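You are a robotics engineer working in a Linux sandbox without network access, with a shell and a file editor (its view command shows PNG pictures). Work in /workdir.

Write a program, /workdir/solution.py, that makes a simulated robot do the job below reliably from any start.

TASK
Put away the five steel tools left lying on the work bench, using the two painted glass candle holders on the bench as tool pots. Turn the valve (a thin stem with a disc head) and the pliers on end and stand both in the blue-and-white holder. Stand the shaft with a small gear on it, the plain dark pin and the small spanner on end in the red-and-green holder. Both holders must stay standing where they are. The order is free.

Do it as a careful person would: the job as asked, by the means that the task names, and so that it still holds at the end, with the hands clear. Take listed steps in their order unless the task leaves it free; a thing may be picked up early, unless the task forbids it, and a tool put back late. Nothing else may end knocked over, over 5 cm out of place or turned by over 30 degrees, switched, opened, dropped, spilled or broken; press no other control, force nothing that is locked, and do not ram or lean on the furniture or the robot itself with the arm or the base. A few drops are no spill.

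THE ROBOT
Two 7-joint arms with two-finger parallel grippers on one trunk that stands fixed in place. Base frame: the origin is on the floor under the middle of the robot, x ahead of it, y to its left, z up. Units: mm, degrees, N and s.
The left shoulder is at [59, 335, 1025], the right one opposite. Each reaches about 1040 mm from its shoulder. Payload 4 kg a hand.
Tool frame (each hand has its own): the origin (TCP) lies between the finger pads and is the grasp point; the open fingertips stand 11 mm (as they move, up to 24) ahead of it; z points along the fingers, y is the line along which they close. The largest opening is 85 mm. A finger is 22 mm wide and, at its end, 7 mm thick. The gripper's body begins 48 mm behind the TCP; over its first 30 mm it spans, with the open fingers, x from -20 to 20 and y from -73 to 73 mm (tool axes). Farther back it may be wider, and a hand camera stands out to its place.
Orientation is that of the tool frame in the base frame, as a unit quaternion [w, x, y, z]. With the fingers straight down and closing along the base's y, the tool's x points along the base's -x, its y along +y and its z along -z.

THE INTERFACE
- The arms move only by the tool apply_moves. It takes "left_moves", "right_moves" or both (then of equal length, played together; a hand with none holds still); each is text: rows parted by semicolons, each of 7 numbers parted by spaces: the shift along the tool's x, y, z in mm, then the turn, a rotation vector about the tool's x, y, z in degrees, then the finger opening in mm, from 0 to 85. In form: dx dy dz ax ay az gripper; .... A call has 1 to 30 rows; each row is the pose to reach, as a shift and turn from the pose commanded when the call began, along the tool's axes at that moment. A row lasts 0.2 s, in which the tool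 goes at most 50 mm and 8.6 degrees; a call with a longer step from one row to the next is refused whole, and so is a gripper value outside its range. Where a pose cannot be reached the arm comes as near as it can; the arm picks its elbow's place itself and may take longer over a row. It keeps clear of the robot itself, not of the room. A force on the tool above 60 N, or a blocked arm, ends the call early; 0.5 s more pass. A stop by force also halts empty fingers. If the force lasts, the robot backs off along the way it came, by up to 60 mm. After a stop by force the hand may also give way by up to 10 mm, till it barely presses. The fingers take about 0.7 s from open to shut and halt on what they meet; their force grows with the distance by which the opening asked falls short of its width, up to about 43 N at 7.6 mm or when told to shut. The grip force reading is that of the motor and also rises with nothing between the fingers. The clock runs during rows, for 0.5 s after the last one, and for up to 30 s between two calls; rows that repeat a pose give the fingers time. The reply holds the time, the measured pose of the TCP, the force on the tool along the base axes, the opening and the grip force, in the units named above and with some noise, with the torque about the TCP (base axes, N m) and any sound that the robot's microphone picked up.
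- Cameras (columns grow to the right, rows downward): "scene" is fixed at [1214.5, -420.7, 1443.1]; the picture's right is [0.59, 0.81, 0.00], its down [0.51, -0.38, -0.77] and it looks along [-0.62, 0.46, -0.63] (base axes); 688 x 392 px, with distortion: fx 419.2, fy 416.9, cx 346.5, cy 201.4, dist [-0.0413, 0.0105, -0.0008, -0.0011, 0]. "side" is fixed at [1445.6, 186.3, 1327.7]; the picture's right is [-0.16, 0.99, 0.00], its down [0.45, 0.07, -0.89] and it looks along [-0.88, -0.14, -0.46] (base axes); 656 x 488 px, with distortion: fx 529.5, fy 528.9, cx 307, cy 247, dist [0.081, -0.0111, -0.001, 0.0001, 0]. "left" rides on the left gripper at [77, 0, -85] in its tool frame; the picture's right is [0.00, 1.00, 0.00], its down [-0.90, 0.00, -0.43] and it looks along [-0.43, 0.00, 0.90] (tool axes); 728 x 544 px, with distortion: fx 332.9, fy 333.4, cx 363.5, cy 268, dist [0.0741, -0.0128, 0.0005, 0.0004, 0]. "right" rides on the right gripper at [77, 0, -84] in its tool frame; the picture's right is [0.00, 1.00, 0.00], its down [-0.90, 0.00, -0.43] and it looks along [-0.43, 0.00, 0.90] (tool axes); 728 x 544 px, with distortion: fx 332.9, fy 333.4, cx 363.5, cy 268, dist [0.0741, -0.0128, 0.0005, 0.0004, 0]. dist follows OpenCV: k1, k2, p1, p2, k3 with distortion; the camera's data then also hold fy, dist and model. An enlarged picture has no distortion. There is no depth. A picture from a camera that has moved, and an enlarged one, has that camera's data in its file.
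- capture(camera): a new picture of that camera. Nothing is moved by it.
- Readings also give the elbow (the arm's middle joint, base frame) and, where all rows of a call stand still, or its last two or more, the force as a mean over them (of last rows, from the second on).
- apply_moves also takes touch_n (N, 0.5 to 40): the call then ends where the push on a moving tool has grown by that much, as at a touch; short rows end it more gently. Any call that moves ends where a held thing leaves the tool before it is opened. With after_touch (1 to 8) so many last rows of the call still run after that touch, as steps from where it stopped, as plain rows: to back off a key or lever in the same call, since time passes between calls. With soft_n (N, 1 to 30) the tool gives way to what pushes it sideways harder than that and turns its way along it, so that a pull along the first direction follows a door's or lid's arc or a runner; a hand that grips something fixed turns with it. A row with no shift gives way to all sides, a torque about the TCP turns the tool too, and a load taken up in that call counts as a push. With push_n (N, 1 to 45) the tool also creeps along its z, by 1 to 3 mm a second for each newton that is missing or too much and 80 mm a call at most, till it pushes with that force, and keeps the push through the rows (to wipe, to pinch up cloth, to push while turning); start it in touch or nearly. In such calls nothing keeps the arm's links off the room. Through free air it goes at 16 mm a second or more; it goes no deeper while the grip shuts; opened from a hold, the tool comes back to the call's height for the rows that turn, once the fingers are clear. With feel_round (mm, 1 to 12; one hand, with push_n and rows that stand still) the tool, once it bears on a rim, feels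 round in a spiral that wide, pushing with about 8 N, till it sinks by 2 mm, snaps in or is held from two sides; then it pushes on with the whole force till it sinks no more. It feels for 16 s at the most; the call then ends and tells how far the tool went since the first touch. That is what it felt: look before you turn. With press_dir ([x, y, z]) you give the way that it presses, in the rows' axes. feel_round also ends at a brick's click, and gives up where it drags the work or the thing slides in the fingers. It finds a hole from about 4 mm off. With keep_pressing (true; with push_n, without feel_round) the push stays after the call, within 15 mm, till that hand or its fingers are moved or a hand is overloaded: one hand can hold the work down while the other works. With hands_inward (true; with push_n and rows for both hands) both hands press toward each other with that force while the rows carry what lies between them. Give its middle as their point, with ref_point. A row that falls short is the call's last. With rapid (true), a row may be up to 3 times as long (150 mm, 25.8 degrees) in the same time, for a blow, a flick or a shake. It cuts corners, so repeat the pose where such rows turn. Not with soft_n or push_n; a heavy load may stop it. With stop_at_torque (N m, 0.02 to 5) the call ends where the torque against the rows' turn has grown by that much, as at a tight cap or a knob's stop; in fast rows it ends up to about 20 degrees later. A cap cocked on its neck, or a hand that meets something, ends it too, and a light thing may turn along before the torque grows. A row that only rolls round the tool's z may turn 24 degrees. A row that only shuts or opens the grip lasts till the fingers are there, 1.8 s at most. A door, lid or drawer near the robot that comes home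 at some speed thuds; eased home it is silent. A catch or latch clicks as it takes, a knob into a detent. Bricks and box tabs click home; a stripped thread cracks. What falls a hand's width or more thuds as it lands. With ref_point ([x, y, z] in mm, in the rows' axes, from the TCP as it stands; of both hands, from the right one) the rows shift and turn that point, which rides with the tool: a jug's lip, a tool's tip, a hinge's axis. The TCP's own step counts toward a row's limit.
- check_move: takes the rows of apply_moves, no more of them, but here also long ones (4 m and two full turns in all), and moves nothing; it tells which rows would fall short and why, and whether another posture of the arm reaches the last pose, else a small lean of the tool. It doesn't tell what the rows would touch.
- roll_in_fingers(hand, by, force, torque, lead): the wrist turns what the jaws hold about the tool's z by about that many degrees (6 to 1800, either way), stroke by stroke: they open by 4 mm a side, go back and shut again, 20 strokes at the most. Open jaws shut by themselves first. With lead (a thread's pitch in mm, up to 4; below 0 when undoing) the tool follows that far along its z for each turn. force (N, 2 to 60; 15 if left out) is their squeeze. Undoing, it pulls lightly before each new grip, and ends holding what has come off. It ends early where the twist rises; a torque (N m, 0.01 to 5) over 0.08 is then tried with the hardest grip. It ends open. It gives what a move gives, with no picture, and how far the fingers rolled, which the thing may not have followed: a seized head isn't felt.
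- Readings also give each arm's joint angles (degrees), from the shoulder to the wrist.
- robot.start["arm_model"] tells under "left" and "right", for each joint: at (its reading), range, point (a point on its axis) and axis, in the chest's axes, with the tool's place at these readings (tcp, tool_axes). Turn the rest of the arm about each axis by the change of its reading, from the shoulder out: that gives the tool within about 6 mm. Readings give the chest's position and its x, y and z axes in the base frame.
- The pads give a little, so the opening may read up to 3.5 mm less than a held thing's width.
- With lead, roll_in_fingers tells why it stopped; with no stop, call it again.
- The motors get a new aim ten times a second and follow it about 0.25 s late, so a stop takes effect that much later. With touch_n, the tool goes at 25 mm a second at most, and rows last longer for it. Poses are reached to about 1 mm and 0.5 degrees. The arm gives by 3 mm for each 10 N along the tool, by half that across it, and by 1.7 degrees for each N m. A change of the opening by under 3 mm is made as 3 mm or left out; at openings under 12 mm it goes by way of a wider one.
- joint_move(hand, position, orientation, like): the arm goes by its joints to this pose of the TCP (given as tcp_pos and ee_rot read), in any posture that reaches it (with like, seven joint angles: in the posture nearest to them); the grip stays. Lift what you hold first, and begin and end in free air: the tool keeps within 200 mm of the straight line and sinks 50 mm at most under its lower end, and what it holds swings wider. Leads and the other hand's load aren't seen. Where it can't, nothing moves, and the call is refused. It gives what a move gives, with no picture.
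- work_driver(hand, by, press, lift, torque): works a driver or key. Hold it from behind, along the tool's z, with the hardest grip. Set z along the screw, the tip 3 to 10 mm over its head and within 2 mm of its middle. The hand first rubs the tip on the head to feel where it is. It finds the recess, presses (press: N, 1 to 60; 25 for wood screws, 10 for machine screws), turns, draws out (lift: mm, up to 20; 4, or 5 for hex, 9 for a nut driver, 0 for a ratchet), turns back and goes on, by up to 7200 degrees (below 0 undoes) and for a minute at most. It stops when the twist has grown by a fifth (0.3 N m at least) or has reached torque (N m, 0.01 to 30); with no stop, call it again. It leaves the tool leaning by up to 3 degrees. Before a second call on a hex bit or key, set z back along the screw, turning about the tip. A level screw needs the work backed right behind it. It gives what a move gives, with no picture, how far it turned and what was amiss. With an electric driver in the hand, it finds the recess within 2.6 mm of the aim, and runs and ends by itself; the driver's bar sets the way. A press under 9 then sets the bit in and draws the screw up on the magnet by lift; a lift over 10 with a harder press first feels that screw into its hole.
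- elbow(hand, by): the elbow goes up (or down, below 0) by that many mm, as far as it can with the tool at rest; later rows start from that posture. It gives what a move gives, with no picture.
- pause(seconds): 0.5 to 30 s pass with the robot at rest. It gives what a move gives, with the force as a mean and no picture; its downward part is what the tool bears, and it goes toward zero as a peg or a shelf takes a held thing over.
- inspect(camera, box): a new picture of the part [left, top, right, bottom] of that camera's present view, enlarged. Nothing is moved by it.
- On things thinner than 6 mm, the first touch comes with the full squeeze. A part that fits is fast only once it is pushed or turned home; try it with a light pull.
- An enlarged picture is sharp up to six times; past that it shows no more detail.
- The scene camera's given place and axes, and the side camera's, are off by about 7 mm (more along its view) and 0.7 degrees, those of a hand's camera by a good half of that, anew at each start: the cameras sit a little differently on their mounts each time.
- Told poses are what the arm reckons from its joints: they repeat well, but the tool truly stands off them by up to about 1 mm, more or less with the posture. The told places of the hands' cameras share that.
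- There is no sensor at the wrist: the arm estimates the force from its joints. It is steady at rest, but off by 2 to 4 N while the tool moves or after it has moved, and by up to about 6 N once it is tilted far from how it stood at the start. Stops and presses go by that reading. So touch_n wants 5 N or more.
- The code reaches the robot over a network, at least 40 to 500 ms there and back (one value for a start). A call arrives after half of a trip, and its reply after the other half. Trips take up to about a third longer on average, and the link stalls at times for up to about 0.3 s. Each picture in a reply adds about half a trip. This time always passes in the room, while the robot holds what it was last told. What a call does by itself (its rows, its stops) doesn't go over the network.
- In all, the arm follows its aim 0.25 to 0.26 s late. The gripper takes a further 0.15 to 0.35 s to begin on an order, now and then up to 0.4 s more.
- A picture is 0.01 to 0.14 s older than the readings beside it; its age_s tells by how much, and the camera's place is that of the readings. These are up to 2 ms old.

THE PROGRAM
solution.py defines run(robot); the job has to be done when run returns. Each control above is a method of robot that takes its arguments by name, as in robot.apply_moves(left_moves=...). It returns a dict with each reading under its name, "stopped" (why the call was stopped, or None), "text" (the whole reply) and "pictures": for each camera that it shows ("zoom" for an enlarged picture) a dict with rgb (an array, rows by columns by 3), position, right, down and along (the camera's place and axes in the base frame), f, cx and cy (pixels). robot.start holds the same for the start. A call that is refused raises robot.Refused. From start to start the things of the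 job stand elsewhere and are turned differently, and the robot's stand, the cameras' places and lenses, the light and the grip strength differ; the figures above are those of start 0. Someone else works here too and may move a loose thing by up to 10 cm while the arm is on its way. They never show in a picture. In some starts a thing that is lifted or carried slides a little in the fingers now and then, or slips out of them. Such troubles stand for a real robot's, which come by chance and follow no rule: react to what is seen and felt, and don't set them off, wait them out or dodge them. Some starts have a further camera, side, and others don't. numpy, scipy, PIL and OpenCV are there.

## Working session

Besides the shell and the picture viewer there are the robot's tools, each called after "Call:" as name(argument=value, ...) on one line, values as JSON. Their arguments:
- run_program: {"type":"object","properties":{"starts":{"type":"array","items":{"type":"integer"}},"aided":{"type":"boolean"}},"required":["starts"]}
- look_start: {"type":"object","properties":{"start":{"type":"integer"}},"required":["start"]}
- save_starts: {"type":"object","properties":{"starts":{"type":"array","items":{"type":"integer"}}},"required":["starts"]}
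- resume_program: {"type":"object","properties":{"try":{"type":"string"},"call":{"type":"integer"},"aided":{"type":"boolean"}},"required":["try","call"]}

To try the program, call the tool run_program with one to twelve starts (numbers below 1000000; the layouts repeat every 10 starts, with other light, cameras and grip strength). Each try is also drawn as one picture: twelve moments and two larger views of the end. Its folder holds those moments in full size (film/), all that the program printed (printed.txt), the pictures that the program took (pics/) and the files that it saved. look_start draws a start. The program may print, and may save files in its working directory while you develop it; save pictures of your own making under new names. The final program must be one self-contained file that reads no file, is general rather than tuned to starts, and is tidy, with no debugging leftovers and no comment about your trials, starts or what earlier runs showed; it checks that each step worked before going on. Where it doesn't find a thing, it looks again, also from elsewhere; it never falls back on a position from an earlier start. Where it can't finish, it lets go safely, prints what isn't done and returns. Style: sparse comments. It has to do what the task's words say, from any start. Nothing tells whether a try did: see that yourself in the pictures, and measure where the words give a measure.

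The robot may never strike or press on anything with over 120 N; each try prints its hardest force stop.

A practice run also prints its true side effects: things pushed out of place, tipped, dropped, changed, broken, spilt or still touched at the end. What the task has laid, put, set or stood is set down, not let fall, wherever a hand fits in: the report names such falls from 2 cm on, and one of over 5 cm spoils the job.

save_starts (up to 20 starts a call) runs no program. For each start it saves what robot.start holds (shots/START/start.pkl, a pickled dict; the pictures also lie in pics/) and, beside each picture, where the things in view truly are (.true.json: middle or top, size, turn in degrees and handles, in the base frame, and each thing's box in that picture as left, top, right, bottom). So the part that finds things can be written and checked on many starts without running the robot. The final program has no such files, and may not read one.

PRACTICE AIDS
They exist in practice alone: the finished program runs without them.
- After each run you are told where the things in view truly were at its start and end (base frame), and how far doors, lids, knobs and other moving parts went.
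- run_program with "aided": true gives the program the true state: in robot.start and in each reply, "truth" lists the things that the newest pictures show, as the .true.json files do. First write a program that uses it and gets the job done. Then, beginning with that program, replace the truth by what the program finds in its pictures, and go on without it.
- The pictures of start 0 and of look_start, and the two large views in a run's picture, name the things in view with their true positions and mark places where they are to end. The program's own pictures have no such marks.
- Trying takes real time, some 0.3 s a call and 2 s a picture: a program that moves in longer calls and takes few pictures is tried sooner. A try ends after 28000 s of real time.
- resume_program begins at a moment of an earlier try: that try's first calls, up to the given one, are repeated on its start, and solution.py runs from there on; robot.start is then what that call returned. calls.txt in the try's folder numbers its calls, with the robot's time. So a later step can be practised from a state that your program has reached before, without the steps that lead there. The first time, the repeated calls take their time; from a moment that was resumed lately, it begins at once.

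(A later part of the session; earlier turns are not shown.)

```bash
cd /workdir && cp solution.py dev/sol_015.py && python3 dev/sm.py 015 | grep -v "^  [0-9]* \(valve\|pliers\) .*S[^|\[]*$" | sed 's/ q[.0-9]*([0-9>]*)//g; s/END real.*//' 
```

```text
015_start120 
  18 spanner r SLIP[ 716.8 -263.3  927.9] [35 the spanner slipped] 
  46 spanner r f8.6 S.99 169 
  80 pin right [87 the pin is not where it was] 
  88 pin right f0.6 S.98 169/5 
  120 shaft lef f-0.3 S.96 169/5/7 
  155 valve lef SLIP[760.8 233.4 977.4] [170 the valve slipped] 
  174 valve lef SLIP[747.2 266.2 919.3] [187 the valve slipped] 
  224 pliers le f0.1 S.86 180/3 | 264 484| 
015_start121 
  18 spanner r SLIP[ 682.9 -251.3  870.9] [35 the spanner slipped] 
  40 spanner r f0.6 S.95 6 
  73 pin right f-0.5 S.9 6/0 
  109 shaft lef f-1.4 S.98 6/0/5 
  146 valve lef SLIP[782.7  90.8 919.6] [160 the valve slipped] 
  164 valve lef [167 no clear way for the left arm] 
  201 pliers le SLIP[711.9 349.9 889.4] [216 the pliers slipped] 
  221 pliers le f-1.1 S.9 180/5 | 260 477| 
015_start122 
  18 spanner r f-0.4 S.97 7 
  57 pin right f-0.5 S.7 7/6 
  93 shaft rig NP f0.3 S.99 7/7/6 
  168 pliers le f-0.4 S.85 180/3 | 208 382| 
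015_start123 
  18 spanner r f-7.0 S.96 4 
  54 pin right [66 the pin is not where it was] 
  68 pin right f-2.0 S.9 4/0 
  102 shaft lef f-0.5 S.95 4/0/5 
  138 valve lef [147 the fingers did not come down on the bench] 
  181 pliers le f-1.1 S.8 180/3 | 220 436| 
015_start124 
  18 spanner r f-0.4 S.97 5 
  53 pin right f0.1 S.0 5/0 
  92 shaft lef [103 the gear shaft is not where it was] 
  105 RELAY [108 the gear shaft is gone from its place] 
  131 shaft lef f-0.2 S.94 5/0/5 
  202 pliers le f-0.5 S.85 180/3 | 241 462| 
015_start125 
  18 spanner r f4.2 S.94 4 
  54 pin right f2.5 S.69 5/7 
  90 shaft rig f1.5 S.97 5/7/6 
  168 pliers le f-0.1 S.87 180/3 | 211 485| 
015_start126 
  18 spanner r f0.9 S.97 5 
  54 pin right SLIP[ 709.2 -307   926.1] [72 the pin slipped] 
  77 pin right f2.5 S.0 5/0 
  109 shaft lef f-0.0 S.93 5/0/7 
  178 pliers le f-1.3 S.86 180/2 | 218 445| 
015_start127 
  18 spanner r f2.0 S.92 5 
  55 pin right [68 the pin is not where it was] 
  70 pin right f2.4 S.92 41/41 
  103 shaft rig NP f2.6 S.9 41/41/4 
  178 pliers le f-2.1 S.87 180/4 | 218 465| 
015_start128 
  18 spanner r f0.2 S.97 6 
  54 pin right f-0.9 S.85 43/41 
  91 shaft rig NP f0.3 S.96 42/37/7 
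  167 pliers le f-0.9 S.85 180/2 | 206 385| 
015_start129 
  18 spanner r f0.8 S.97 4 
  54 pin right f0.6 S.82 10/42 
  92 shaft lef f-7.2 S.94 10/36/29 
  167 pliers le f1.0 S.87 180/3 | 206 410| 
015_start132 
  18 spanner r f-2.3 S.93 3 
  57 pin right f0.2 S.77 3/6 
  93 shaft rig NP f-0.2 S.98 3/7/6 
  169 pliers le f-0.6 S.83 180/3 | 209 386| 
015_start137 
  18 spanner r f-0.0 S.94 7 
  55 pin right f-0.7 S.97 7/7 
  93 shaft rig f-0.4 S.98 7/7/5 
  166 pliers le f-0.5 S.86 180/5 | 206 402| 
```

```bash
cd /workdir && ls && ls src dev runs && wc -l src/*.py solution.py
```

```text
dev
pics
runs
shots
solution.py
src
start0
tools_dump.py
v
dev:
base.py
base0.py
build.py
cam.py
dn.py
e1.py
e2.py
e3.py
e4.py
e5.py
ed.py
geo.py
kin.py
lg.sh
lib.py
mont.py
old_60_job.py
pics.py
rec.py
replay.py
sim.py
sm.py
sol_008.py
sol_011.py
sol_014.py
sol_015.py
t1.py
t10.py
t11.py
t12.py
t13.py
t14.py
t15.py
t16.py
t2.py
t3.py
t4.py
t5.py
t6.py
t7.py
t8.py
t9.py
tr.py

runs:
002_start0
003_start3
004_start3
005_start0
005_start1
005_start14
005_start15
005_start16
005_start17
005_start18
005_start19
005_start2
005_start23
005_start32
005_start47
006_start0
006_start3
007_start0
007_start10
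007_start3
007_start7
008_start0
008_start3
008_start4
008_start7
009_start7
010_start0
010_start1
010_start2
010_start5
010_start6
010_start8
011_start100
011_start101
011_start102
011_start103
011_start104
011_start107
011_start108
011_start109
012_start100
013_start100
014_start110
014_start111
014_start112
014_start113
014_start114
014_start115
014_start116
014_start117
014_start118
014_start119
015_start120
015_start121
015_start122
015_start123
015_start124
015_start125
015_start126
015_start127
015_start128
015_start129
015_start132
015_start137

src:
10_geo.py
20_arm.py
30_view.py
40_find.py
50_plan.py
60_job.py
   155 src/10_geo.py
   212 src/20_arm.py
   167 src/30_view.py
   239 src/40_find.py
   272 src/50_plan.py
   406 src/60_job.py
  1508 solution.py
  2959 total
```

```bash
cd /workdir && cat src/0*.py src/1*.py src/2*.py
```

```text
from dataclasses import dataclass
import numpy as np
from scipy.spatial.transform import Rotation as Rot

UP = np.array([0., 0, 1])


def unit(v):
    return v / (np.linalg.norm(v, axis=-1, keepdims=True) + 1e-12)


def heading(degrees):
    a = np.radians(degrees)
    return np.array([np.cos(a), np.sin(a), 0])


def turn(axis, degrees):
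    return Rot.from_rotvec(np.multiply.outer(degrees, axis), degrees=True).as_matrix()


def pose(rot, pos):
    T = np.eye(4)
    T[:3, :3], T[:3, 3] = rot, pos
    return T


def shifted(T, by):
    return pose(T[:3, :3], T[:3, 3] + by)


def carry(T, points):
    return points @ np.swapaxes(T[..., :3, :3], -1, -2) + T[..., None, :3, 3]


def rise_of(T):
    """The direction along a standing tool from its foot to its top."""
    return T[:3, 0] * np.sign(T[2, 0])


def loft(sections, half_thickness=None, sides=12):
    """Convex pieces along x between sections (x, y, half width); round unless a thickness is given."""
    a = np.arange(sides) * 2 * np.pi / sides
    if half_thickness:
        rings = [np.array([[x, y + i * r, k * half_thickness] for i, k in ((1, 1), (-1, 1), (-1, -1), (1, -1))]) for x, y, r in sections]
    else:
        rings = [np.column_stack([np.full(sides, x), y + r * np.cos(a), r * np.sin(a)]) for x, y, r in sections]
    return [np.array(pair, float) for pair in zip(rings, rings[1:]) if pair[0][0, 0] != pair[1][0, 0]]


def mirrored(pieces):
    return pieces + [p * [1, -1, 1] for p in pieces]


def skin(pieces, step=5):
    out = []
    for a, b in pieces:
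        n = int(np.linalg.norm(b - a, axis=1).max() / step) + 2
        out += [a + t * (b - a) for t in np.linspace(0, 1, n)]
    points = np.vstack(out)
    return points[np.unique(np.round(points / 3.5), axis=0, return_index=True)[1]]


@dataclass(eq=False)
class Tool:
    """A tool's long axis is its x. A grip is (end that goes down, x of the pinch, width there)."""
    name: str
    holder: str
    pieces: list
    height: float
    least: float
    grips: list
    middle_grips: list
    slots: tuple
    leans: tuple = (35, 45, 25, 15, 7, 0, -7)
    slope: float = 0
    flat: bool = False
    rest_lean: float = 4.5
    gap: float = 0.7

    def __post_init__(self):
        self.pose, self.last_seen, self.stored = None, None, False
        self.tried, self.not_at = [], []
        self.points = skin(self.pieces)
        self.half, self.stands = self.points[:, 0].max(), self.rest_lean == 0

    def doubt(self, place):
        """How much better than usual a sighting has to be to count."""
        far = 0 if self.last_seen is None else np.interp(np.linalg.norm((place - self.last_seen)[:2]), (130, 350), (0, 0.15))
        return far + 0.08 * sum(np.linalg.norm(place - p) < 30 for p in self.not_at)

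    def lying(self, x, y, yaw, bench):
        return pose(turn(UP, yaw) @ turn([0, 1, 0], self.slope), [x, y, bench + self.height])


def make_tools():
    spanner = (loft([(-34, 0, 11.8), (-27, 0, 11.2), (-16, 0, 5), (49, 0, 4.5)], 2)
               + mirrored(loft([(-49, 6.7, 1), (-43, 8.2, 2.5), (-34, 8.7, 3.1)], 2)))
    pin = loft([(-46.5, 0, 4.5), (46.5, 0, 4.5)])
    shaft = loft([(-56.5, 0, 4.5), (-44, 0, 4.5), (-44, 0, 3.8), (-14, 0, 3.8), (-14, 0, 6), (-10, 0, 6), (-10, 0, 11.5),
                  (8.5, 0, 11.5), (8.5, 0, 6), (16, 0, 6), (16, 0, 4), (56.5, 0, 4)])
    valve = loft([(-54, 0, 17.5), (-51, 0, 17.5), (-47.5, 0, 10), (-42.5, 0, 3.8), (-35, 0, 2.9), (54, 0, 2.8)], sides=16)
    pliers = (loft([(-54, 0, 9.7), (-35, 0, 9.7), (-26, 0, 7.5)], 4)
              + mirrored(loft([(-78, 2.2, 2.3), (-64, 4.5, 4.5), (-54, 4.8, 4.9)], 4))
              + mirrored(loft([(-26, 5, 3.2), (-10, 7, 3.2), (10, 10.8, 3.2), (30, 13.6, 3), (50, 14.6, 3), (78, 14.3, 2.8)])))
    return [
        Tool('spanner', 'red', spanner, height=2, least=0.53, grips=[(1, -33, 23.6), (-1, 37, 9.3)], middle_grips=[(-4, 10)],
             slots=(-35, 45), flat=True, gap=2.2),
        Tool('pin', 'red', pin, height=4.6, least=0.58, grips=[(1, -37, 9), (-1, 37, 9)], middle_grips=[(0, 9)],
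             slots=(-35, 45)),
        Tool('gear shaft', 'red', shaft, height=11.5, least=0.37, grips=[(1, -40, 9), (-1, 40, 9)], middle_grips=[(-30, 9), (30, 9)],
             slots=(185,)),
        Tool('valve', 'blue', valve, height=10.2, least=0.45, grips=[(-1, 32, 6)], middle_grips=[(-22, 6)],
             slots=(-10,), slope=8, rest_lean=0),
        Tool('pliers', 'blue', pliers, height=4, least=0.4, grips=[(1, -43, 19.4)], middle_grips=[(-43, 19.4)],
             slots=(-10,), leans=(25, 35, 15, 45, 7, 0, -7), flat=True, rest_lean=2.5)]


class Holder:
    HEIGHT, FLOOR = 75, 6

    def __init__(self, name, scale):
        self.name, self.centre, self.seen = name, None, False
        self.levels = np.array([0., 4, 14, 28, 48, 75])
        self.radii = np.array([31., 33.5, 37, 39, 38.2, 35]) * scale
        self.mouth = self.radii[-1] - 3
        rings = loft([(z, 0, r) for z, r in zip(self.levels, self.radii)], sides=32)
        self.pieces = [np.vstack(rings)[..., [1, 2, 0]]]

    def distance(self, points):
        d = points - self.centre
        r, z = np.hypot(d[..., 0], d[..., 1]), d[..., 2]
        wall = np.maximum(self.mouth - r, r - np.interp(z, self.levels, self.radii))
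        return np.where(z > self.HEIGHT, np.hypot(np.maximum(wall, 0), z - self.HEIGHT), wall)


def tip_ahead(opening):
    return 24 - 57 * (1 - np.sqrt(1 - (opening / 114 - 0.093) ** 2))


def fingertips(opening):
    return np.array([[x, y, tip_ahead(opening)] for x in (-11, 11) for y in (-opening / 2 - 7, opening / 2 + 7)])


def hand_balls(opening):
    """The hand as balls (x, y, z, radius) in the tool frame."""
    y, tip = opening / 2, tip_ahead(opening)
    side = [(x, y + k, tip - 1, 1) for x in (-10, -3, 3, 10) for k in (1, 6)]
    side += [(k * (11 - r), y + r, tip - back, r) for k in (-1, 0, 1) for back, r in ((4, 3.5), (9, 3.5), (14, 3.8), (20, 4.2), (26, 5), (33, 6))]
    for t in np.linspace(0, 1, 4):
        side += [(x, (1 - t) * (y + 12) + t * (50 + y / 4), (1 - t) * (tip - 46) - t * 68, 11) for x in (-8, 8)]
    side += [(x, k, -62, 14) for x in (-6, 6) for k in (10, 30)] + [(0, 45, -85, 22), (0, 18, -90, 26)]
    side = np.array(side, float)
    body = [(0, 0, -112, 40), (0, 0, -145, 46), (0, 0, -185, 48), (0, 0, -230, 48), (0, 0, -275, 50), (0, 0, -310, 52),
            (82, 0, -94, 21), (58, 0, -112, 14), (-42, 0, -120, 22)]
    return np.vstack([side, side * [1, -1, 1, 1], body])
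import numpy as np
from scipy.spatial.transform import Rotation as Rot

WRIST = 310
REACH = 716
CAMERA = np.array([77., 0, -85])


class Trouble(Exception):
    pass


class Refusal(Trouble):
    """A move that could not be begun."""


class Missing(Trouble):
    """A thing that was looked for from all round."""


class Chain:
    """Kinematics of one arm, for many postures at once."""
    SEEDS = np.radians([[0, 40, -40, 80, j5, j6, j7] for j5 in (-120, 0, 120) for j6 in (-55, 55) for j7 in (-100, 100)])

    def __init__(self, model, chest, axes):
        A = np.array(axes, float).T
        self.at = np.radians(model['at'])
        self.low, self.high = np.radians(model['range']).T
        self.point = np.array(model['point']) @ A.T + chest
        self.axis = unit(np.array(model['axis']) @ A.T)
        self.tool = pose(Rot.from_matrix(A @ np.array(model['tool_axes']).T).as_matrix(), A @ model['tcp'] + chest)
        self.skew = [np.cross(np.eye(3), a) for a in self.axis]
        self.shoulder = self.point[1]

    def forward(self, q):
        T = np.tile(np.eye(4), (len(q), 1, 1))
        R, t, points, axes = T[:, :3, :3], T[:, :3, 3], [], []
        for i, K in enumerate(self.skew):
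            points.append(R @ self.point[i] + t)
            axes.append(R @ self.axis[i])
            a = (q[:, i] - self.at[i])[:, None, None]
            R = R @ (np.eye(3) + np.sin(a) * K + (1 - np.cos(a)) * (K @ K))
            t = points[-1] - R @ self.point[i]
        T[:, :3, :3], T[:, :3, 3] = R, t
        return T @ self.tool, np.stack(points, 1), np.stack(axes, 1)

    def solve(self, goal, q, steps=14, elbow=None):
        for k in range(steps):
            T, points, axes = self.forward(q)
            e = np.hstack([(goal[..., :3, 3] - T[:, :3, 3]) / 300,
                           Rot.from_matrix(goal[..., :3, :3] @ T[:, :3, :3].transpose(0, 2, 1)).as_rotvec()])
            size = np.linalg.norm(e, axis=1)
            e *= np.minimum(1, 0.5 / (size + 1e-9))[:, None]
            J = np.concatenate([np.cross(axes, T[:, None, :3, 3] - points) / 300, axes], 2)
            pull = np.zeros(q.shape)
            if elbow is not None and k < steps - 6:
                pull[:, 2] = 0.25 * (elbow - q[:, 2])
            Jt = J.transpose(0, 2, 1)
            step = J @ np.linalg.solve(Jt @ J + 5e-4 * np.eye(6), e[..., None] - Jt @ pull[..., None])
            q = np.clip(q + pull + step[..., 0], self.low + 0.05, self.high - 0.05)
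        return q, size < 0.005

    def stretch(self, T):
        return np.linalg.norm(T[..., :3, 3] - WRIST * T[..., :3, 2] - self.shoulder, axis=-1)

    def drawn_in(self, T, reach=REACH):
        d = T[:3, 3] - WRIST * T[:3, 2] - self.shoulder
        flat = np.hypot(d[0], d[1])
        return shifted(T, -d * [1, 1, 0] / flat * max(0, flat - np.sqrt(max(reach ** 2 - d[2] ** 2, 0))))

    def postures(self, poses, near):
        """Postures at the first pose from which straight moves lead through the others: (cost, first, last), best first."""
        seeds = np.vstack([near, np.tile(self.SEEDS, (3, 1))])
        elbow = np.radians(np.r_[-40, np.repeat([-60, -35, -10], len(self.SEEDS))])
        first, ok = self.solve(poses[0], seeds, 32, elbow)
        first = first[ok]
        q, cost = first, self.strain(first)
        for T in between(poses, 45)[1:]:
            if not len(q):
                break
            nxt, ok = self.solve(T, q, 6)
            ok &= np.abs(nxt - q).max(1) < 0.6
            first, q, cost = first[ok], nxt[ok], np.maximum(cost, self.strain(nxt))[ok]
        cost = cost + 0.6 * np.linalg.norm(first - near, axis=1)
        out = []
        for i in np.argsort(cost):
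            if all(np.abs(first[i] - f).max() > 0.2 for _, f, _ in out):
                out.append((cost[i], first[i], q[i]))
        return out

    def strain(self, q):
        room = np.minimum(q - self.low, self.high - q)
        limits = np.maximum(0, 0.4 - room).sum(1) * 12
        straight_wrist = np.maximum(0, 0.35 - np.abs(q[:, 5])) * 8
        return limits + straight_wrist + np.abs(q[:, 2] + 0.6) + 10 * np.maximum(0, np.abs(q[:, 0]) - 1.4)

    def balls(self, q, opening, held=None):
        """Centres and radii of balls that cover forearm, hand and held points, which may have pivoted."""
        T, joints, _ = self.forward(q)
        hand = hand_balls(opening)
        if held is not None:
            hand = np.vstack([hand, np.c_[held, 6 + 0.2 * np.linalg.norm(held - [0, 0, 20], axis=1)]])
        links = [joints[:, a] + t * (joints[:, b] - joints[:, a]) for a, b in ((1, 3), (3, 5)) for t in (0.4, 0.6, 0.8, 1)]
        return np.concatenate([carry(T, hand[:, :3]), np.stack(links, 1)], 1), np.r_[hand[:, 3], np.full(len(links), 58)]


def between(poses, step):
    out = [poses[0]]
    for a, b in zip(poses, poses[1:]):
        rotation = Rot.from_matrix(b[:3, :3] @ a[:3, :3].T).as_rotvec()
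        n = int(max(np.linalg.norm(b[:3, 3] - a[:3, 3]), 200 * np.linalg.norm(rotation)) / step) + 1
        out += [pose(Rot.from_rotvec(t * rotation).as_matrix() @ a[:3, :3], a[:3, 3] + t * (b[:3, 3] - a[:3, 3]))
                for t in np.arange(1, n + 1) / n]
    return np.array(out)


class Arm:
    def __init__(self, robot, name, readings):
        self.robot, self.name, self.readings = robot, name, readings
        self.side = 1 if name == 'left' else -1
        self.chain = Chain(robot.start['arm_model'][name], np.array(robot.start['chest position']), robot.start['chest axes'])
        self.opening, self.mount = 85, np.zeros(6)
        self.tool, self.held = None, None
        self.first = robot.start['pictures'][name]
        self.camera = np.linalg.inv(self.pose) @ pose(np.column_stack([self.first[k] for k in ('right', 'down', 'along')]), self.first['position'])

    def read(self, key):
        return np.array(self.readings[f'{self.name}_{key}'], float)

    @property
    def pose(self):
        return pose(Rot.from_quat(np.roll(self.read('ee_rot'), -1)).as_matrix(), self.read('tcp_pos'))

    @property
    def joints(self):
        return np.radians(self.read('joint angles'))

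    @property
    def width(self):
        return float(self.read('width'))

    def call(self, control, **arguments):
        try:
            reply = control(**arguments)
        except self.robot.Refused as why:
            raise Refusal(f'a move was refused ({why})')
        self.readings.update(reply)
        if self.tool is not None and self.opening == 0 and (self.width < 1.5 or 'left the tool' in (reply['stopped'] or '')):
            log('SLIP', self.width, self.pose[:3, 3], reply['stopped'])  #D
            tool, self.tool = self.tool, None
            tool.last_seen = self.pose[:3, 3]
            raise Trouble(f'the {tool.name} slipped')
        return reply['stopped']

    def box(self, target, radius):
        """The part of the hand camera's picture that lies round a target."""
        c = carry(np.linalg.inv(self.pose @ self.camera), target[None])[0]
        size, scale = np.array(self.first['rgb'].shape[1::-1]), self.first['f'] / max(c[2], 50)
        half = size * np.clip(radius * scale / size[1], 0.1, 0.5)
        middle = np.clip(c[:2] * scale + [self.first['cx'], self.first['cy']], half, size - half)
        return [int(v) for v in (*(middle - half), *(middle + half))]

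    def picture(self, box=None):
        if box is None:
            return self.robot.capture(camera=self.name)['pictures'][self.name]
        return self.robot.inspect(camera=self.name, box=box)['pictures']['zoom']

    def rows(self, rows, **options):
        text = ';'.join(' '.join(f'{v:.2f}' for v in (*row, self.opening)) for row in rows)
        return self.call(self.robot.apply_moves, **{f'{self.name}_moves': text}, **options)

    def line(self, goal, step=25, **options):
        """Goes straight to the pose; tells why it was stopped, if it was."""
        while True:
            d = np.linalg.inv(self.pose) @ goal
            move = np.r_[d[:3, 3], Rot.from_matrix(d[:3, :3]).as_rotvec(degrees=True)]
            n = int(max(np.linalg.norm(move[:3]) / step, np.linalg.norm(move[3:]) / 5)) + 1
            before = self.pose
            stopped = self.rows([move * (i + 1) / n for i in range(min(n, 30))], **options)
            if stopped or n <= 30:
                return stopped
            if np.abs(self.pose - before).max() < 0.3:
                return 'the arm makes no way'

    def go(self, goal, step=25, **options):
        stopped = self.line(goal, step, **options)
        if stopped or np.linalg.norm(self.pose[:3, 3] - goal[:3, 3]) > 6:
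            raise Trouble(f'the {self.name} hand fell short ({stopped})')

    def nudge(self, by):
        return self.rows([np.r_[by @ self.pose[:3, :3], 0, 0, 0]])

    def fingers(self, opening):
        self.opening = min(opening, 85)
        return self.rows(np.zeros((2, 6)))

    def wait(self, seconds):
        self.call(self.robot.pause, seconds=seconds)

    def swing(self, q, goal=None):
        if goal is None:
            goal = self.chain.forward(q[None])[0][0]
        stopped = self.call(self.robot.joint_move, hand=self.name, position=goal[:3, 3].tolist(), like=np.degrees(q).tolist(),
                            orientation=np.roll(Rot.from_matrix(goal[:3, :3]).as_quat(), 1).tolist())
        if stopped:
            raise Trouble(f'the {self.name} arm was stopped ({stopped})')


def camera_at(place, azimuth, tilt, roll):
    """Hand pose with its camera at a place; the fingers lean from straight down toward the azimuth."""
    R = turn(UP, azimuth) @ turn([0, -1, 0], tilt) @ np.diag([-1., 1, -1]) @ turn(UP, roll)
    return pose(R, np.array(place) - R @ CAMERA)cat: 'src/0*.py': No such file or directory
```

```bash
cd /workdir && cat src/3*.py src/4*.py
```

```text
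import cv2
import numpy as np
from scipy.optimize import least_squares
from scipy.spatial.transform import Rotation as Rot


def ramp(x, low, high):
    return np.clip((x - low) / (high - low), 0, 1)


def grid(xs, ys, z):
    X, Y = np.meshgrid(xs, ys, indexing='ij')
    return np.stack([X, Y, np.full(X.shape, z)], -1).astype(np.float32)


def lookup(image, px):
    flat = px.reshape(-1, 2).astype(np.float32)
    block = np.resize(flat, (-(-len(flat) // 1024), 1024, 2))
    out = cv2.remap(image, block, None, cv2.INTER_LINEAR, borderMode=cv2.BORDER_REPLICATE)
    return out.reshape(-1, *image.shape[2:])[:len(flat)].reshape(*px.shape[:-1], *image.shape[2:])


class View:
    """A hand camera's picture; the mount is the camera's offset (mm, degrees) from its told pose."""

    def __init__(self, picture, hand, mount):
        self.rgb, self.hand = picture['rgb'], hand
        self.focal = np.array([picture['f'], picture.get('fy', picture['f'])], float)
        self.middle = np.array([picture['cx'], picture['cy']], float)
        self.dist = np.array(picture.get('dist', np.zeros(5)), float)
        self.told_pos = np.array(picture['position'], float)
        self.told_rot = Rot.from_matrix(np.column_stack([picture[k] for k in ('right', 'down', 'along')])).as_matrix()
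        self.set_mount(mount)
        self.free = np.ones(self.rgb.shape[:2], np.float32)
        self.free[[0, -1]] = self.free[:, [0, -1]] = 0

    def set_mount(self, mount):
        self.pos = self.told_pos + self.told_rot @ mount[:3]
        self.rot = self.told_rot @ Rot.from_rotvec(mount[3:], degrees=True).as_matrix()

    def project(self, points):
        c = (points - self.pos) @ self.rot
        depth = np.maximum(c[..., 2], 1e-3)
        x, y = np.clip(c[..., 0] / depth, -1.6, 1.6), np.clip(c[..., 1] / depth, -1.6, 1.6)
        k1, k2, p1, p2 = self.dist[:4]
        r = x * x + y * y
        g = 1 + r * (k1 + r * k2)
        return np.stack([x * g + 2 * p1 * x * y + p2 * (r + 2 * x * x),
                         y * g + p1 * (r + 2 * y * y) + 2 * p2 * x * y], -1) * self.focal + self.middle

    def scale(self, points):
        return self.focal[0] / np.maximum((points - self.pos) @ self.rot[:, 2], 20)

    def rays(self, points):
        c = (points - self.pos) @ self.rot
        return c / c[:, 2:]

    def on_plane(self, rays, z):
        d = rays @ self.rot.T
        return self.pos[:2] + d[:, :2] * ((z - self.pos[2]) / d[:, 2:])

    def plane_points(self, z):
        """For each pixel, the place that it shows on a level plane."""
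        h, w = self.free.shape
        normal = (grid(np.arange(h), np.arange(w), 0)[..., 1::-1].reshape(-1, 1, 2) - self.middle) / self.focal
        rays = cv2.undistortPoints(normal, np.eye(3), self.dist)[:, 0]
        return self.on_plane(np.c_[rays, np.ones(h * w)], z).reshape(h, w, 2)

    def hide(self, centres, radii):
        for px, r in zip(self.project(centres), radii * self.scale(centres)):
            cv2.circle(self.free, (int(px[0]), int(px[1])), int(r), 0, -1)

    def sample(self, image, points):
        px = self.project(points)
        return lookup(image, px), lookup(self.free, px) > 0.99

    def bench_colours(self, bench):
        colours, seen = self.sample(self.rgb, grid(np.arange(600, 900, 4.), np.arange(-600, 600, 4.), bench))
        return colours[seen]

    def set_wood(self, wood):
        """Sorts pixels by brightness and colour ratios against the bench's; shadows hardly change the ratios."""
        self.wood = wood  #D
        shade = np.log(cv2.GaussianBlur(self.rgb.astype(np.float32), (0, 0), 0.6) + 6) - np.log(wood + 6).astype(np.float32)
        like = (np.abs(shade[..., 2] - shade[..., 0]) < 0.13) & (np.abs(shade[..., 1]) < 0.6)
        if like.mean() > 0.05:
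            shade -= np.median(shade[like], 0)
        light, blue, green = shade[..., :2].mean(-1), shade[..., 2] - shade[..., 0], shade[..., 1] - shade[..., 0]
        brown = ramp(0.12 * light - green, 0.06, 0.16) * ramp(-light, 0.15, 0.4)
        woody = ramp(-np.abs(blue), -0.2, -0.12) * ramp(-np.abs(green), -0.08, -0.055)
        weight = woody * ramp(light, -1.3, -0.9)
        shadow = np.minimum(0, cv2.GaussianBlur(light * weight, (0, 0), 18) / (cv2.GaussianBlur(weight, (0, 0), 18) + 0.02))
        dark = ramp(2.5 * np.maximum(blue - 0.03, 0) - light + shadow, 0.35, 0.8)
        self.maps = {'colour': np.dstack([np.maximum(light, -1.2) * 0.7, blue * ramp(light, -2.2, -1.2)]),
                     'steel': np.maximum(ramp(blue, 0.1, 0.3), dark * (1 - brown)),
                     'red': brown,
                     'blue': np.maximum(ramp(blue, 0.06, 0.2), ramp(-blue, 0.1, 0.3) * ramp(light, -0.45, -0.3)),
                     'wood': woody * ramp(light, -0.8, -0.6)}

    def compare(self, earlier):
        """Adds the change since an earlier picture from the same place."""
        now, then = (np.log(cv2.GaussianBlur(v.rgb.astype(np.float32), (0, 0), 0.8) + 20) for v in (self, earlier))
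        self.maps['change'] = now - then
        self.free *= earlier.free


def texture(view, points, fine):
    grey, seen = view.sample(np.log(view.rgb.mean(-1, dtype=np.float32) + 12), points)
    return cv2.GaussianBlur(grey, (0, 0), fine) - cv2.GaussianBlur(grey, (0, 0), 5), seen


def peak(three):
    a, b, c = three
    return 0.5 * (a - c) / min(a - 2 * b + c, -1e-9)


class Calibration:
    """Both hand cameras' mounts and the bench's height, from patches of the bench seen in several views."""
    SPREAD = np.tile([3, 3, 6, 0.5, 0.5, 0.5], 2)

    def __init__(self, views):
        self.views = views
        self.x = np.r_[np.zeros(12), max(np.arange(680., 921, 8), key=self.agreement)]
        for reach, scale in ((20, 2.0), (6, 0.6), (3, 0.35)):
            self.match(reach)
            self.fit(scale)

    def mount(self, hand):
        return self.x[:6] if hand == 'left' else self.x[6:12]

    def agreement(self, z):
        maps = [texture(v, grid(np.arange(560, 960, 4.), np.arange(-560, 560, 4.), z), 1.2) for v in self.views]
        t = np.array([np.clip(m, -0.1, 0.1) * seen for m, seen in maps])
        own = (t ** 2).sum(0)
        return (t.sum(0) ** 2 - own).sum() / ((own * (sum(seen.astype(int) for _, seen in maps) - 1)).sum() + 1e-9)

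    def match(self, reach, half=14):
        points = grid(np.arange(480, 1000.), np.arange(-650, 650.), self.x[12])
        maps = [texture(v, points, 1.0) for v in self.views]
        wide = half + reach
        inner = [cv2.erode(seen.astype(np.uint8), np.ones((2 * wide + 3,) * 2, np.uint8), borderValue=0) for _, seen in maps]
        self.pairs = []
        for a, b in ((a, b) for a in range(len(maps)) for b in range(a)):
            corners = cv2.goodFeaturesToTrack(np.clip(maps[a][0], -0.08, 0.08), 60, 0.01, 18, mask=inner[a] & inner[b], blockSize=11)
            found = []
            for j, i in [] if corners is None else corners[:, 0].astype(int):
                score = cv2.matchTemplate(maps[b][0][i - wide:i + wide + 1, j - wide:j + wide + 1],
                                          maps[a][0][i - half:i + half + 1, j - half:j + half + 1], cv2.TM_CCOEFF_NORMED)
                m, n = np.unravel_index(score.argmax(), score.shape)
                if score[m, n] > 0.7 and 0 < m < 2 * reach and 0 < n < 2 * reach:
                    shift = [m - reach + peak(score[m - 1:m + 2, n]), n - reach + peak(score[m, n - 1:n + 2]), 0]
                    found.append((points[i, j], points[i, j] + shift))
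            if found:
                found, va, vb = np.array(found), self.views[a], self.views[b]
                self.pairs.append((va, va.rays(found[:, 0]), vb, vb.rays(found[:, 1])))
        if sum(len(p[1]) for p in self.pairs) < 60:
            raise Trouble('the bench top was not found')

    def fit(self, scale=0.35, felt_height=None):
        def misfit(x):
            self.x = x if felt_height is None else np.r_[x[:12], felt_height]
            for v in self.views:
                v.set_mount(self.mount(v.hand))
            gaps = [(va.on_plane(ra, self.x[12]) - vb.on_plane(rb, self.x[12])).ravel() for va, ra, vb, rb in self.pairs]
            return np.concatenate(gaps + [x[:12] / self.SPREAD * scale * 0.5])

        misfit(least_squares(misfit, self.x, loss='cauchy', f_scale=scale, x_scale=np.r_[self.SPREAD, 4]).x)
import cv2
import numpy as np


class Outline:
    """The silhouette of a thing in one view, for scoring poses near the one it was drawn at."""

    def __init__(self, view, pieces, T, spacing=2.5, end_weight=0):
        self.view = view
        hulls, points, normals, owner = [], [], [], []
        for k, piece in enumerate(pieces):
            corners = piece.reshape(-1, 3)
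            px = view.project(carry(T, corners)).astype(np.float32)
            order = cv2.convexHull(px, returnPoints=False)[:, 0]
            ends, edge = corners[order], np.roll(px[order], -1, 0) - px[order]
            length = np.linalg.norm(edge, axis=1) + 1e-6
            outward = edge[:, ::-1] * [1, -1] / length[:, None]
            hulls.append((outward, (outward * px[order]).sum(1)))
            along = np.r_[0, np.cumsum(length)]
            at = np.linspace(0, along[-1], int(along[-1] / view.scale(T[:3, 3]) / spacing) + 2)[:-1] + 1e-3
            i = np.minimum(np.searchsorted(along, at) - 1, len(order) - 1)
            points.append(ends[i] + ((at - along[i]) / length[i])[:, None] * (np.roll(ends, -1, 0) - ends)[i])
            normals.append(outward[i])
            owner.append(np.full(len(i), k))
        points, normals, owner = np.vstack(points), np.vstack(normals), np.concatenate(owner)
        beside = view.project(carry(T, points)) + normals * view.scale(T[:3, 3])
        keep = np.ones(len(points), bool)
        for k, (outward, offset) in enumerate(hulls):
            keep &= (owner == k) | ((beside @ outward.T - offset).max(1) > 0)
        keep[0] = True
        self.points, self.normals = points[keep], normals[keep]
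        self.pixel = view.scale(T[:3, 3])
        axis = unit(view.project(T[:3, 3] + T[:3, 0]) - view.project(T[:3, 3]))
        self.weights = 1 + end_weight * (self.normals @ axis) ** 2

    def contrast(self, poses, gap, kind):
        """Per pose and point, weighted: how plain the edge is, and whether it is in sight."""
        px = self.view.project(carry(poses, self.points))
        step = self.normals * max(gap * self.pixel, 1.3)
        image = self.view.maps[kind]
        if gap * self.pixel > 3:
            image = cv2.GaussianBlur(image, (0, 0), gap * self.pixel / 3)
        d = lookup(image, px - step) - lookup(image, px + step)
        if image.ndim == 3:
            d = np.tanh(np.linalg.norm(d, axis=-1) / 0.22)
        seen = (lookup(self.view.free, px) > 0.99) * self.weights
        return d * seen, seen


def fit(views, pieces, place, start, spans, steps, kind, pull=0.0, **drawing):
    """Searches the parameters of place() on a grid round the start, then finely. Gives parameters, quality, share seen."""
    x, steps = np.array(start, float), np.array(steps, float)
    axes = [np.arange(-int(s / d), int(s / d) + 1) * d for s, d in zip(spans, steps)]
    tries = x + np.stack(np.meshgrid(*axes, indexing='ij'), -1).reshape(-1, len(x))
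    cloud = np.random.default_rng(0).normal(size=(160, len(x))) * (np.arange(160) > 0)[:, None]
    for gap, width in ((2.2, 0.6), (1.6, 0.45), (1.1, 0.3), (0.8, 0.18), (0.6, 0.1), (0.6, 0)):
        outlines = [Outline(v, pieces, place(x[None])[0], **drawing) for v in views]
        score = []
        for part in np.array_split(tries, len(tries) // 2000 + 1):
            poses = place(part)
            sums = np.sum([[c.sum(1) for c in o.contrast(poses, gap, kind)] for o in outlines], 0)
            total = sum(o.weights.sum() for o in outlines)
            score.append((sums[0] + 0.3 * (total - sums[1])) / total - pull * np.abs((part - start) / steps).sum(1))
        x = tries[np.concatenate(score).argmax()]
        tries = x + cloud * steps * width
    good, seen = np.sum([[c.sum() for c in o.contrast(place(x[None]), 1.5, kind)] for o in outlines], 0)
    return x, good / max(seen, 1), seen / total


def poses_of(rot, pos):
    T = np.tile(np.eye(4), (len(pos), 1, 1))
    T[:, :3, :3], T[:, :3, 3] = rot, pos
    return T


def fused(views, kind, points):
    samples = [v.sample(v.maps[kind], points) for v in views]
    count = sum(seen.astype(np.float32) for _, seen in samples)
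    return (sum(m.T * seen.T for m, seen in samples) / np.maximum(count.T, 1)).T.copy()


def peaks(score, count, radius):
    score = score.copy()
    for _ in range(count):
        i, j = np.unravel_index(score.argmax(), score.shape)
        yield i, j, float(score[i, j])
        cv2.circle(score, (int(j), int(i)), radius, -9, -1)


def in_sight(views, point):
    return [v for v in views if lookup(v.free, v.project(point + np.array([[30, 0, 0], [-30, 0, 0], [0, 30, 0], [0, -30, 0]]))).any()]


def area(near, span, step):
    if near is None:
        return np.arange(440, 1040, step), np.arange(-720, 720, step)
    return np.arange(near[0] - span, near[0] + span, step), np.arange(near[1] - span, near[1] + span, step)


class BenchMap:
    """The bench as first seen: how far places are from its edge and from things other than the tools, and their colours."""
    STEP = 2

    def __init__(self, views, bench):
        self.points = grid(*area(None, 0, self.STEP), bench)
        self.wood = cv2.medianBlur((fused(views, 'wood', self.points) > 0.7).astype(np.uint8), 5)
        _, labels, stats, _ = cv2.connectedComponentsWithStats(cv2.morphologyEx(self.wood, cv2.MORPH_OPEN, np.ones((17, 17))))
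        top = (labels == 1 + stats[1:, cv2.CC_STAT_AREA].argmax()).astype(np.uint8)
        cv2.fillConvexPoly(top, cv2.convexHull(cv2.findNonZero(top)), 1)
        self.top, self.bare = self.distances(np.maximum.accumulate(top, 0)), None
        colour = fused(views, 'colour', self.points)
        self.low, self.high = cv2.erode(colour, np.ones((3, 3))) - [0.15, 0], cv2.dilate(colour, np.ones((3, 3)))

    def distances(self, mask):
        return cv2.distanceTransform(mask, cv2.DIST_L2, 5) * self.STEP

    def discount_tools(self, scene):
        self.bare = self.distances(self.wood | (scene.to_tools(self.points) < 24))

    def at(self, image, points):
        return lookup(image, (points[..., :2] - self.points[0, 0, :2])[..., ::-1] / self.STEP)

    def discount_clutter(self, view, bench):
        """What still looks as it did at first is no tool."""
        points, colour = view.plane_points(bench), view.maps['colour']
        beyond = np.maximum(self.at(self.low, points) - colour, colour - self.at(self.high, points)).max(-1)
        view.maps['steel'] *= np.maximum(ramp(beyond, 0.1, 0.25), ramp(self.at(self.bare, points), 2, 5))


def lying_tools(views, tool, bench, bench_map, expected=None, count=8, step=1.5):
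    """Places where the tool may lie, anywhere or round an expected pose: (quality, pose)."""
    xs, ys = area(None if expected is None else expected[:3, 3], 120, step)
    points = grid(xs, ys, bench + tool.height)
    steel = fused(views, 'steel', points)
    n = int((tool.half + 14) / step)
    best, yaws = np.full(steel.shape, -9, np.float32), np.zeros(steel.shape)
    for yaw in range(0, 360, 4):
        shape = np.zeros((2 * n + 1,) * 2, np.uint8)
        for piece in tool.pieces:
            corners = (piece.reshape(-1, 3) @ turn(UP, yaw).T)[:, 1::-1] / step + n
            cv2.fillConvexPoly(shape, cv2.convexHull(np.round(corners * 16).astype(np.int32)), 1, shift=4)
        band = cv2.dilate(shape, cv2.getStructuringElement(cv2.MORPH_ELLIPSE, (9, 9))) - shape
        score = cv2.filter2D(steel, -1, (shape / shape.sum() - band / band.sum()).astype(np.float32), borderType=cv2.BORDER_CONSTANT)
        yaws[score > best] = yaw
        best = np.maximum(best, score)

    def place(x):
        return poses_of(turn(UP, x[:, 2]) @ turn([0, 1, 0], tool.slope), np.c_[x[:, :2], np.full(len(x), bench + tool.height)])

    starts = [(xs[i], ys[j], yaws[i, j] + flip) for i, j, score in peaks(best * (bench_map.at(bench_map.top, points) > 0), count, 25)
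              if score > 0.25 for flip in (0, 180)]
    if expected is not None:
        starts.append((*expected[:2, 3], bearing(expected[:, 0])))
    for start in starts:
        seeing = in_sight(views, np.array([*start[:2], bench]))
        if seeing:
            x, quality, seen = fit(seeing, tool.pieces, place, start, [3, 3, 3], [1.5, 1.5, 1.5], 'steel')
            yield quality * min(1, seen * len(seeing) / 0.75), place(x[None])[0]


def fit_holder(views, holder, bench, near, span):
    def place(x):
        return poses_of(np.eye(3), np.c_[x, np.full(len(x), bench)])

    x, quality, seen = fit(views, holder.pieces, place, near[:2], [span, span], [2, 2], 'colour', spacing=4)
    T = place(x[None])
    edges = [Outline(v, holder.pieces, T[0], 4).contrast(T, 2.5, holder.name) for v in views]
    tint = sum(e.sum() for e, _ in edges) / max(sum(s.sum() for _, s in edges), 1)
    return min(quality, tint) * min(1, seen * len(views) / 0.5), T[0, :3, 3]


def standing_holder(views, holder, bench, near=None, span=170, step=3.):
    """The best place for the holder: (quality, middle of its foot)."""
    xs, ys = area(near, span, step)
    n = int(75 / step)
    r = np.hypot(*np.mgrid[-n:n + 1, -n:n + 1]) * step
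    wall, around = (np.abs(r - 33) < 4).astype(np.float32), (r > 55) & (r < 75)
    kernel = wall / wall.sum() - 0.6 * (around / around.sum()).astype(np.float32)
    score = 9
    for z in (12, 40, 68):
        points = grid(xs, ys, bench + z)
        tint = fused(views, holder.name, points)
        if holder.name == 'blue':
            tint = tint * (1 - fused(views, 'red', points))
        score = np.minimum(score, cv2.filter2D(tint, -1, kernel))
    found = [(0, None)]
    for i, j, _ in peaks(score, 6, 14):
        seeing = in_sight(views, np.array([xs[i], ys[j], bench + 40]))
        if seeing:
            found.append(fit_holder(seeing, holder, bench, np.array([xs[i], ys[j]]), 12))
    return max(found, key=lambda f: f[0])


def fit_held(view, tool, hand, held, pinch):
    """Fits slides along the pads and a pivot between them: (quality, the tool's pose in the hand)."""
    slides = np.array([held[:3, 0], np.cross(held[:3, 0], [0, 1, 0])])

    def in_hand(x):
        R = turn([0, 1, 0], x[:, 2])
        return poses_of(R, pinch - R @ pinch + x[:, :2] @ slides) @ held

    def attempt(pivot, spans):
        x, quality, seen = fit([view], tool.pieces, lambda x: hand @ in_hand(x), [0, 0, pivot], spans, [2, 2, 2], 'change', 0.004, end_weight=4)
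        log('held', x, round(quality, 2), round(seen, 2))  #D
        return quality * min(1, seen / 0.4), in_hand(x[None])[0]

    best = attempt(0, (14, 8, 12))
    if best[0] < 0.6:
        best = max([best] + [attempt(pivot, (24, 14, 10)) for pivot in range(-60, 61, 20)], key=lambda f: f[0])
    return best


def fit_standing(view, tool, holder):
    """Fits a released tool, which may have swung round on the rim or slid to a flatter lean: (quality, pose)."""
    rings = view.project(holder.pieces[0] + holder.centre).astype(np.int32)
    wall = np.zeros(view.free.shape, np.uint8)
    cv2.fillConvexPoly(wall, cv2.convexHull(rings.reshape(-1, 2)), 1)
    cv2.fillConvexPoly(wall, cv2.convexHull(rings[-1]), 0)
    view.free *= 1 - wall
    up = rise_of(tool.pose)
    foot = tool.pose[:3, 3] - tool.half * up - holder.centre
    outward, depth = unit(foot * [1, 1, 0]), holder.HEIGHT - holder.FLOOR
    lean = np.degrees(np.arctan2(up @ outward, up[2]))

    def place(x):
        slide = depth * (np.tan(np.radians(lean + x[:, 1])) - np.tan(np.radians(lean))) - x[:, 2]
        R, swing = turn(np.cross(UP, outward), x[:, 1]), turn(UP, x[:, 0])
        middle = foot - slide[:, None] * outward + R @ up * tool.half
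        return poses_of(swing @ R @ tool.pose[:3, :3], holder.centre + (swing @ middle[..., None])[..., 0])

    def attempt(swing, more):
        x, quality, seen = fit([view], tool.pieces, place, [swing, more, 2], [30, 6, 4], [5, 2, 2], 'change', 0.004)
        log('standing', x, round(quality, 2), round(seen, 2))  #D
        return quality * min(1, seen / 0.2), place(x[None])[0]

    best = max((attempt(0, more) for more in (2, 18, 34)), key=lambda f: f[0])
    if best[0] < 0.8:
        best = max([best] + [attempt(swing, 34) for swing in range(60, 360, 60)], key=lambda f: f[0])
    return best
```

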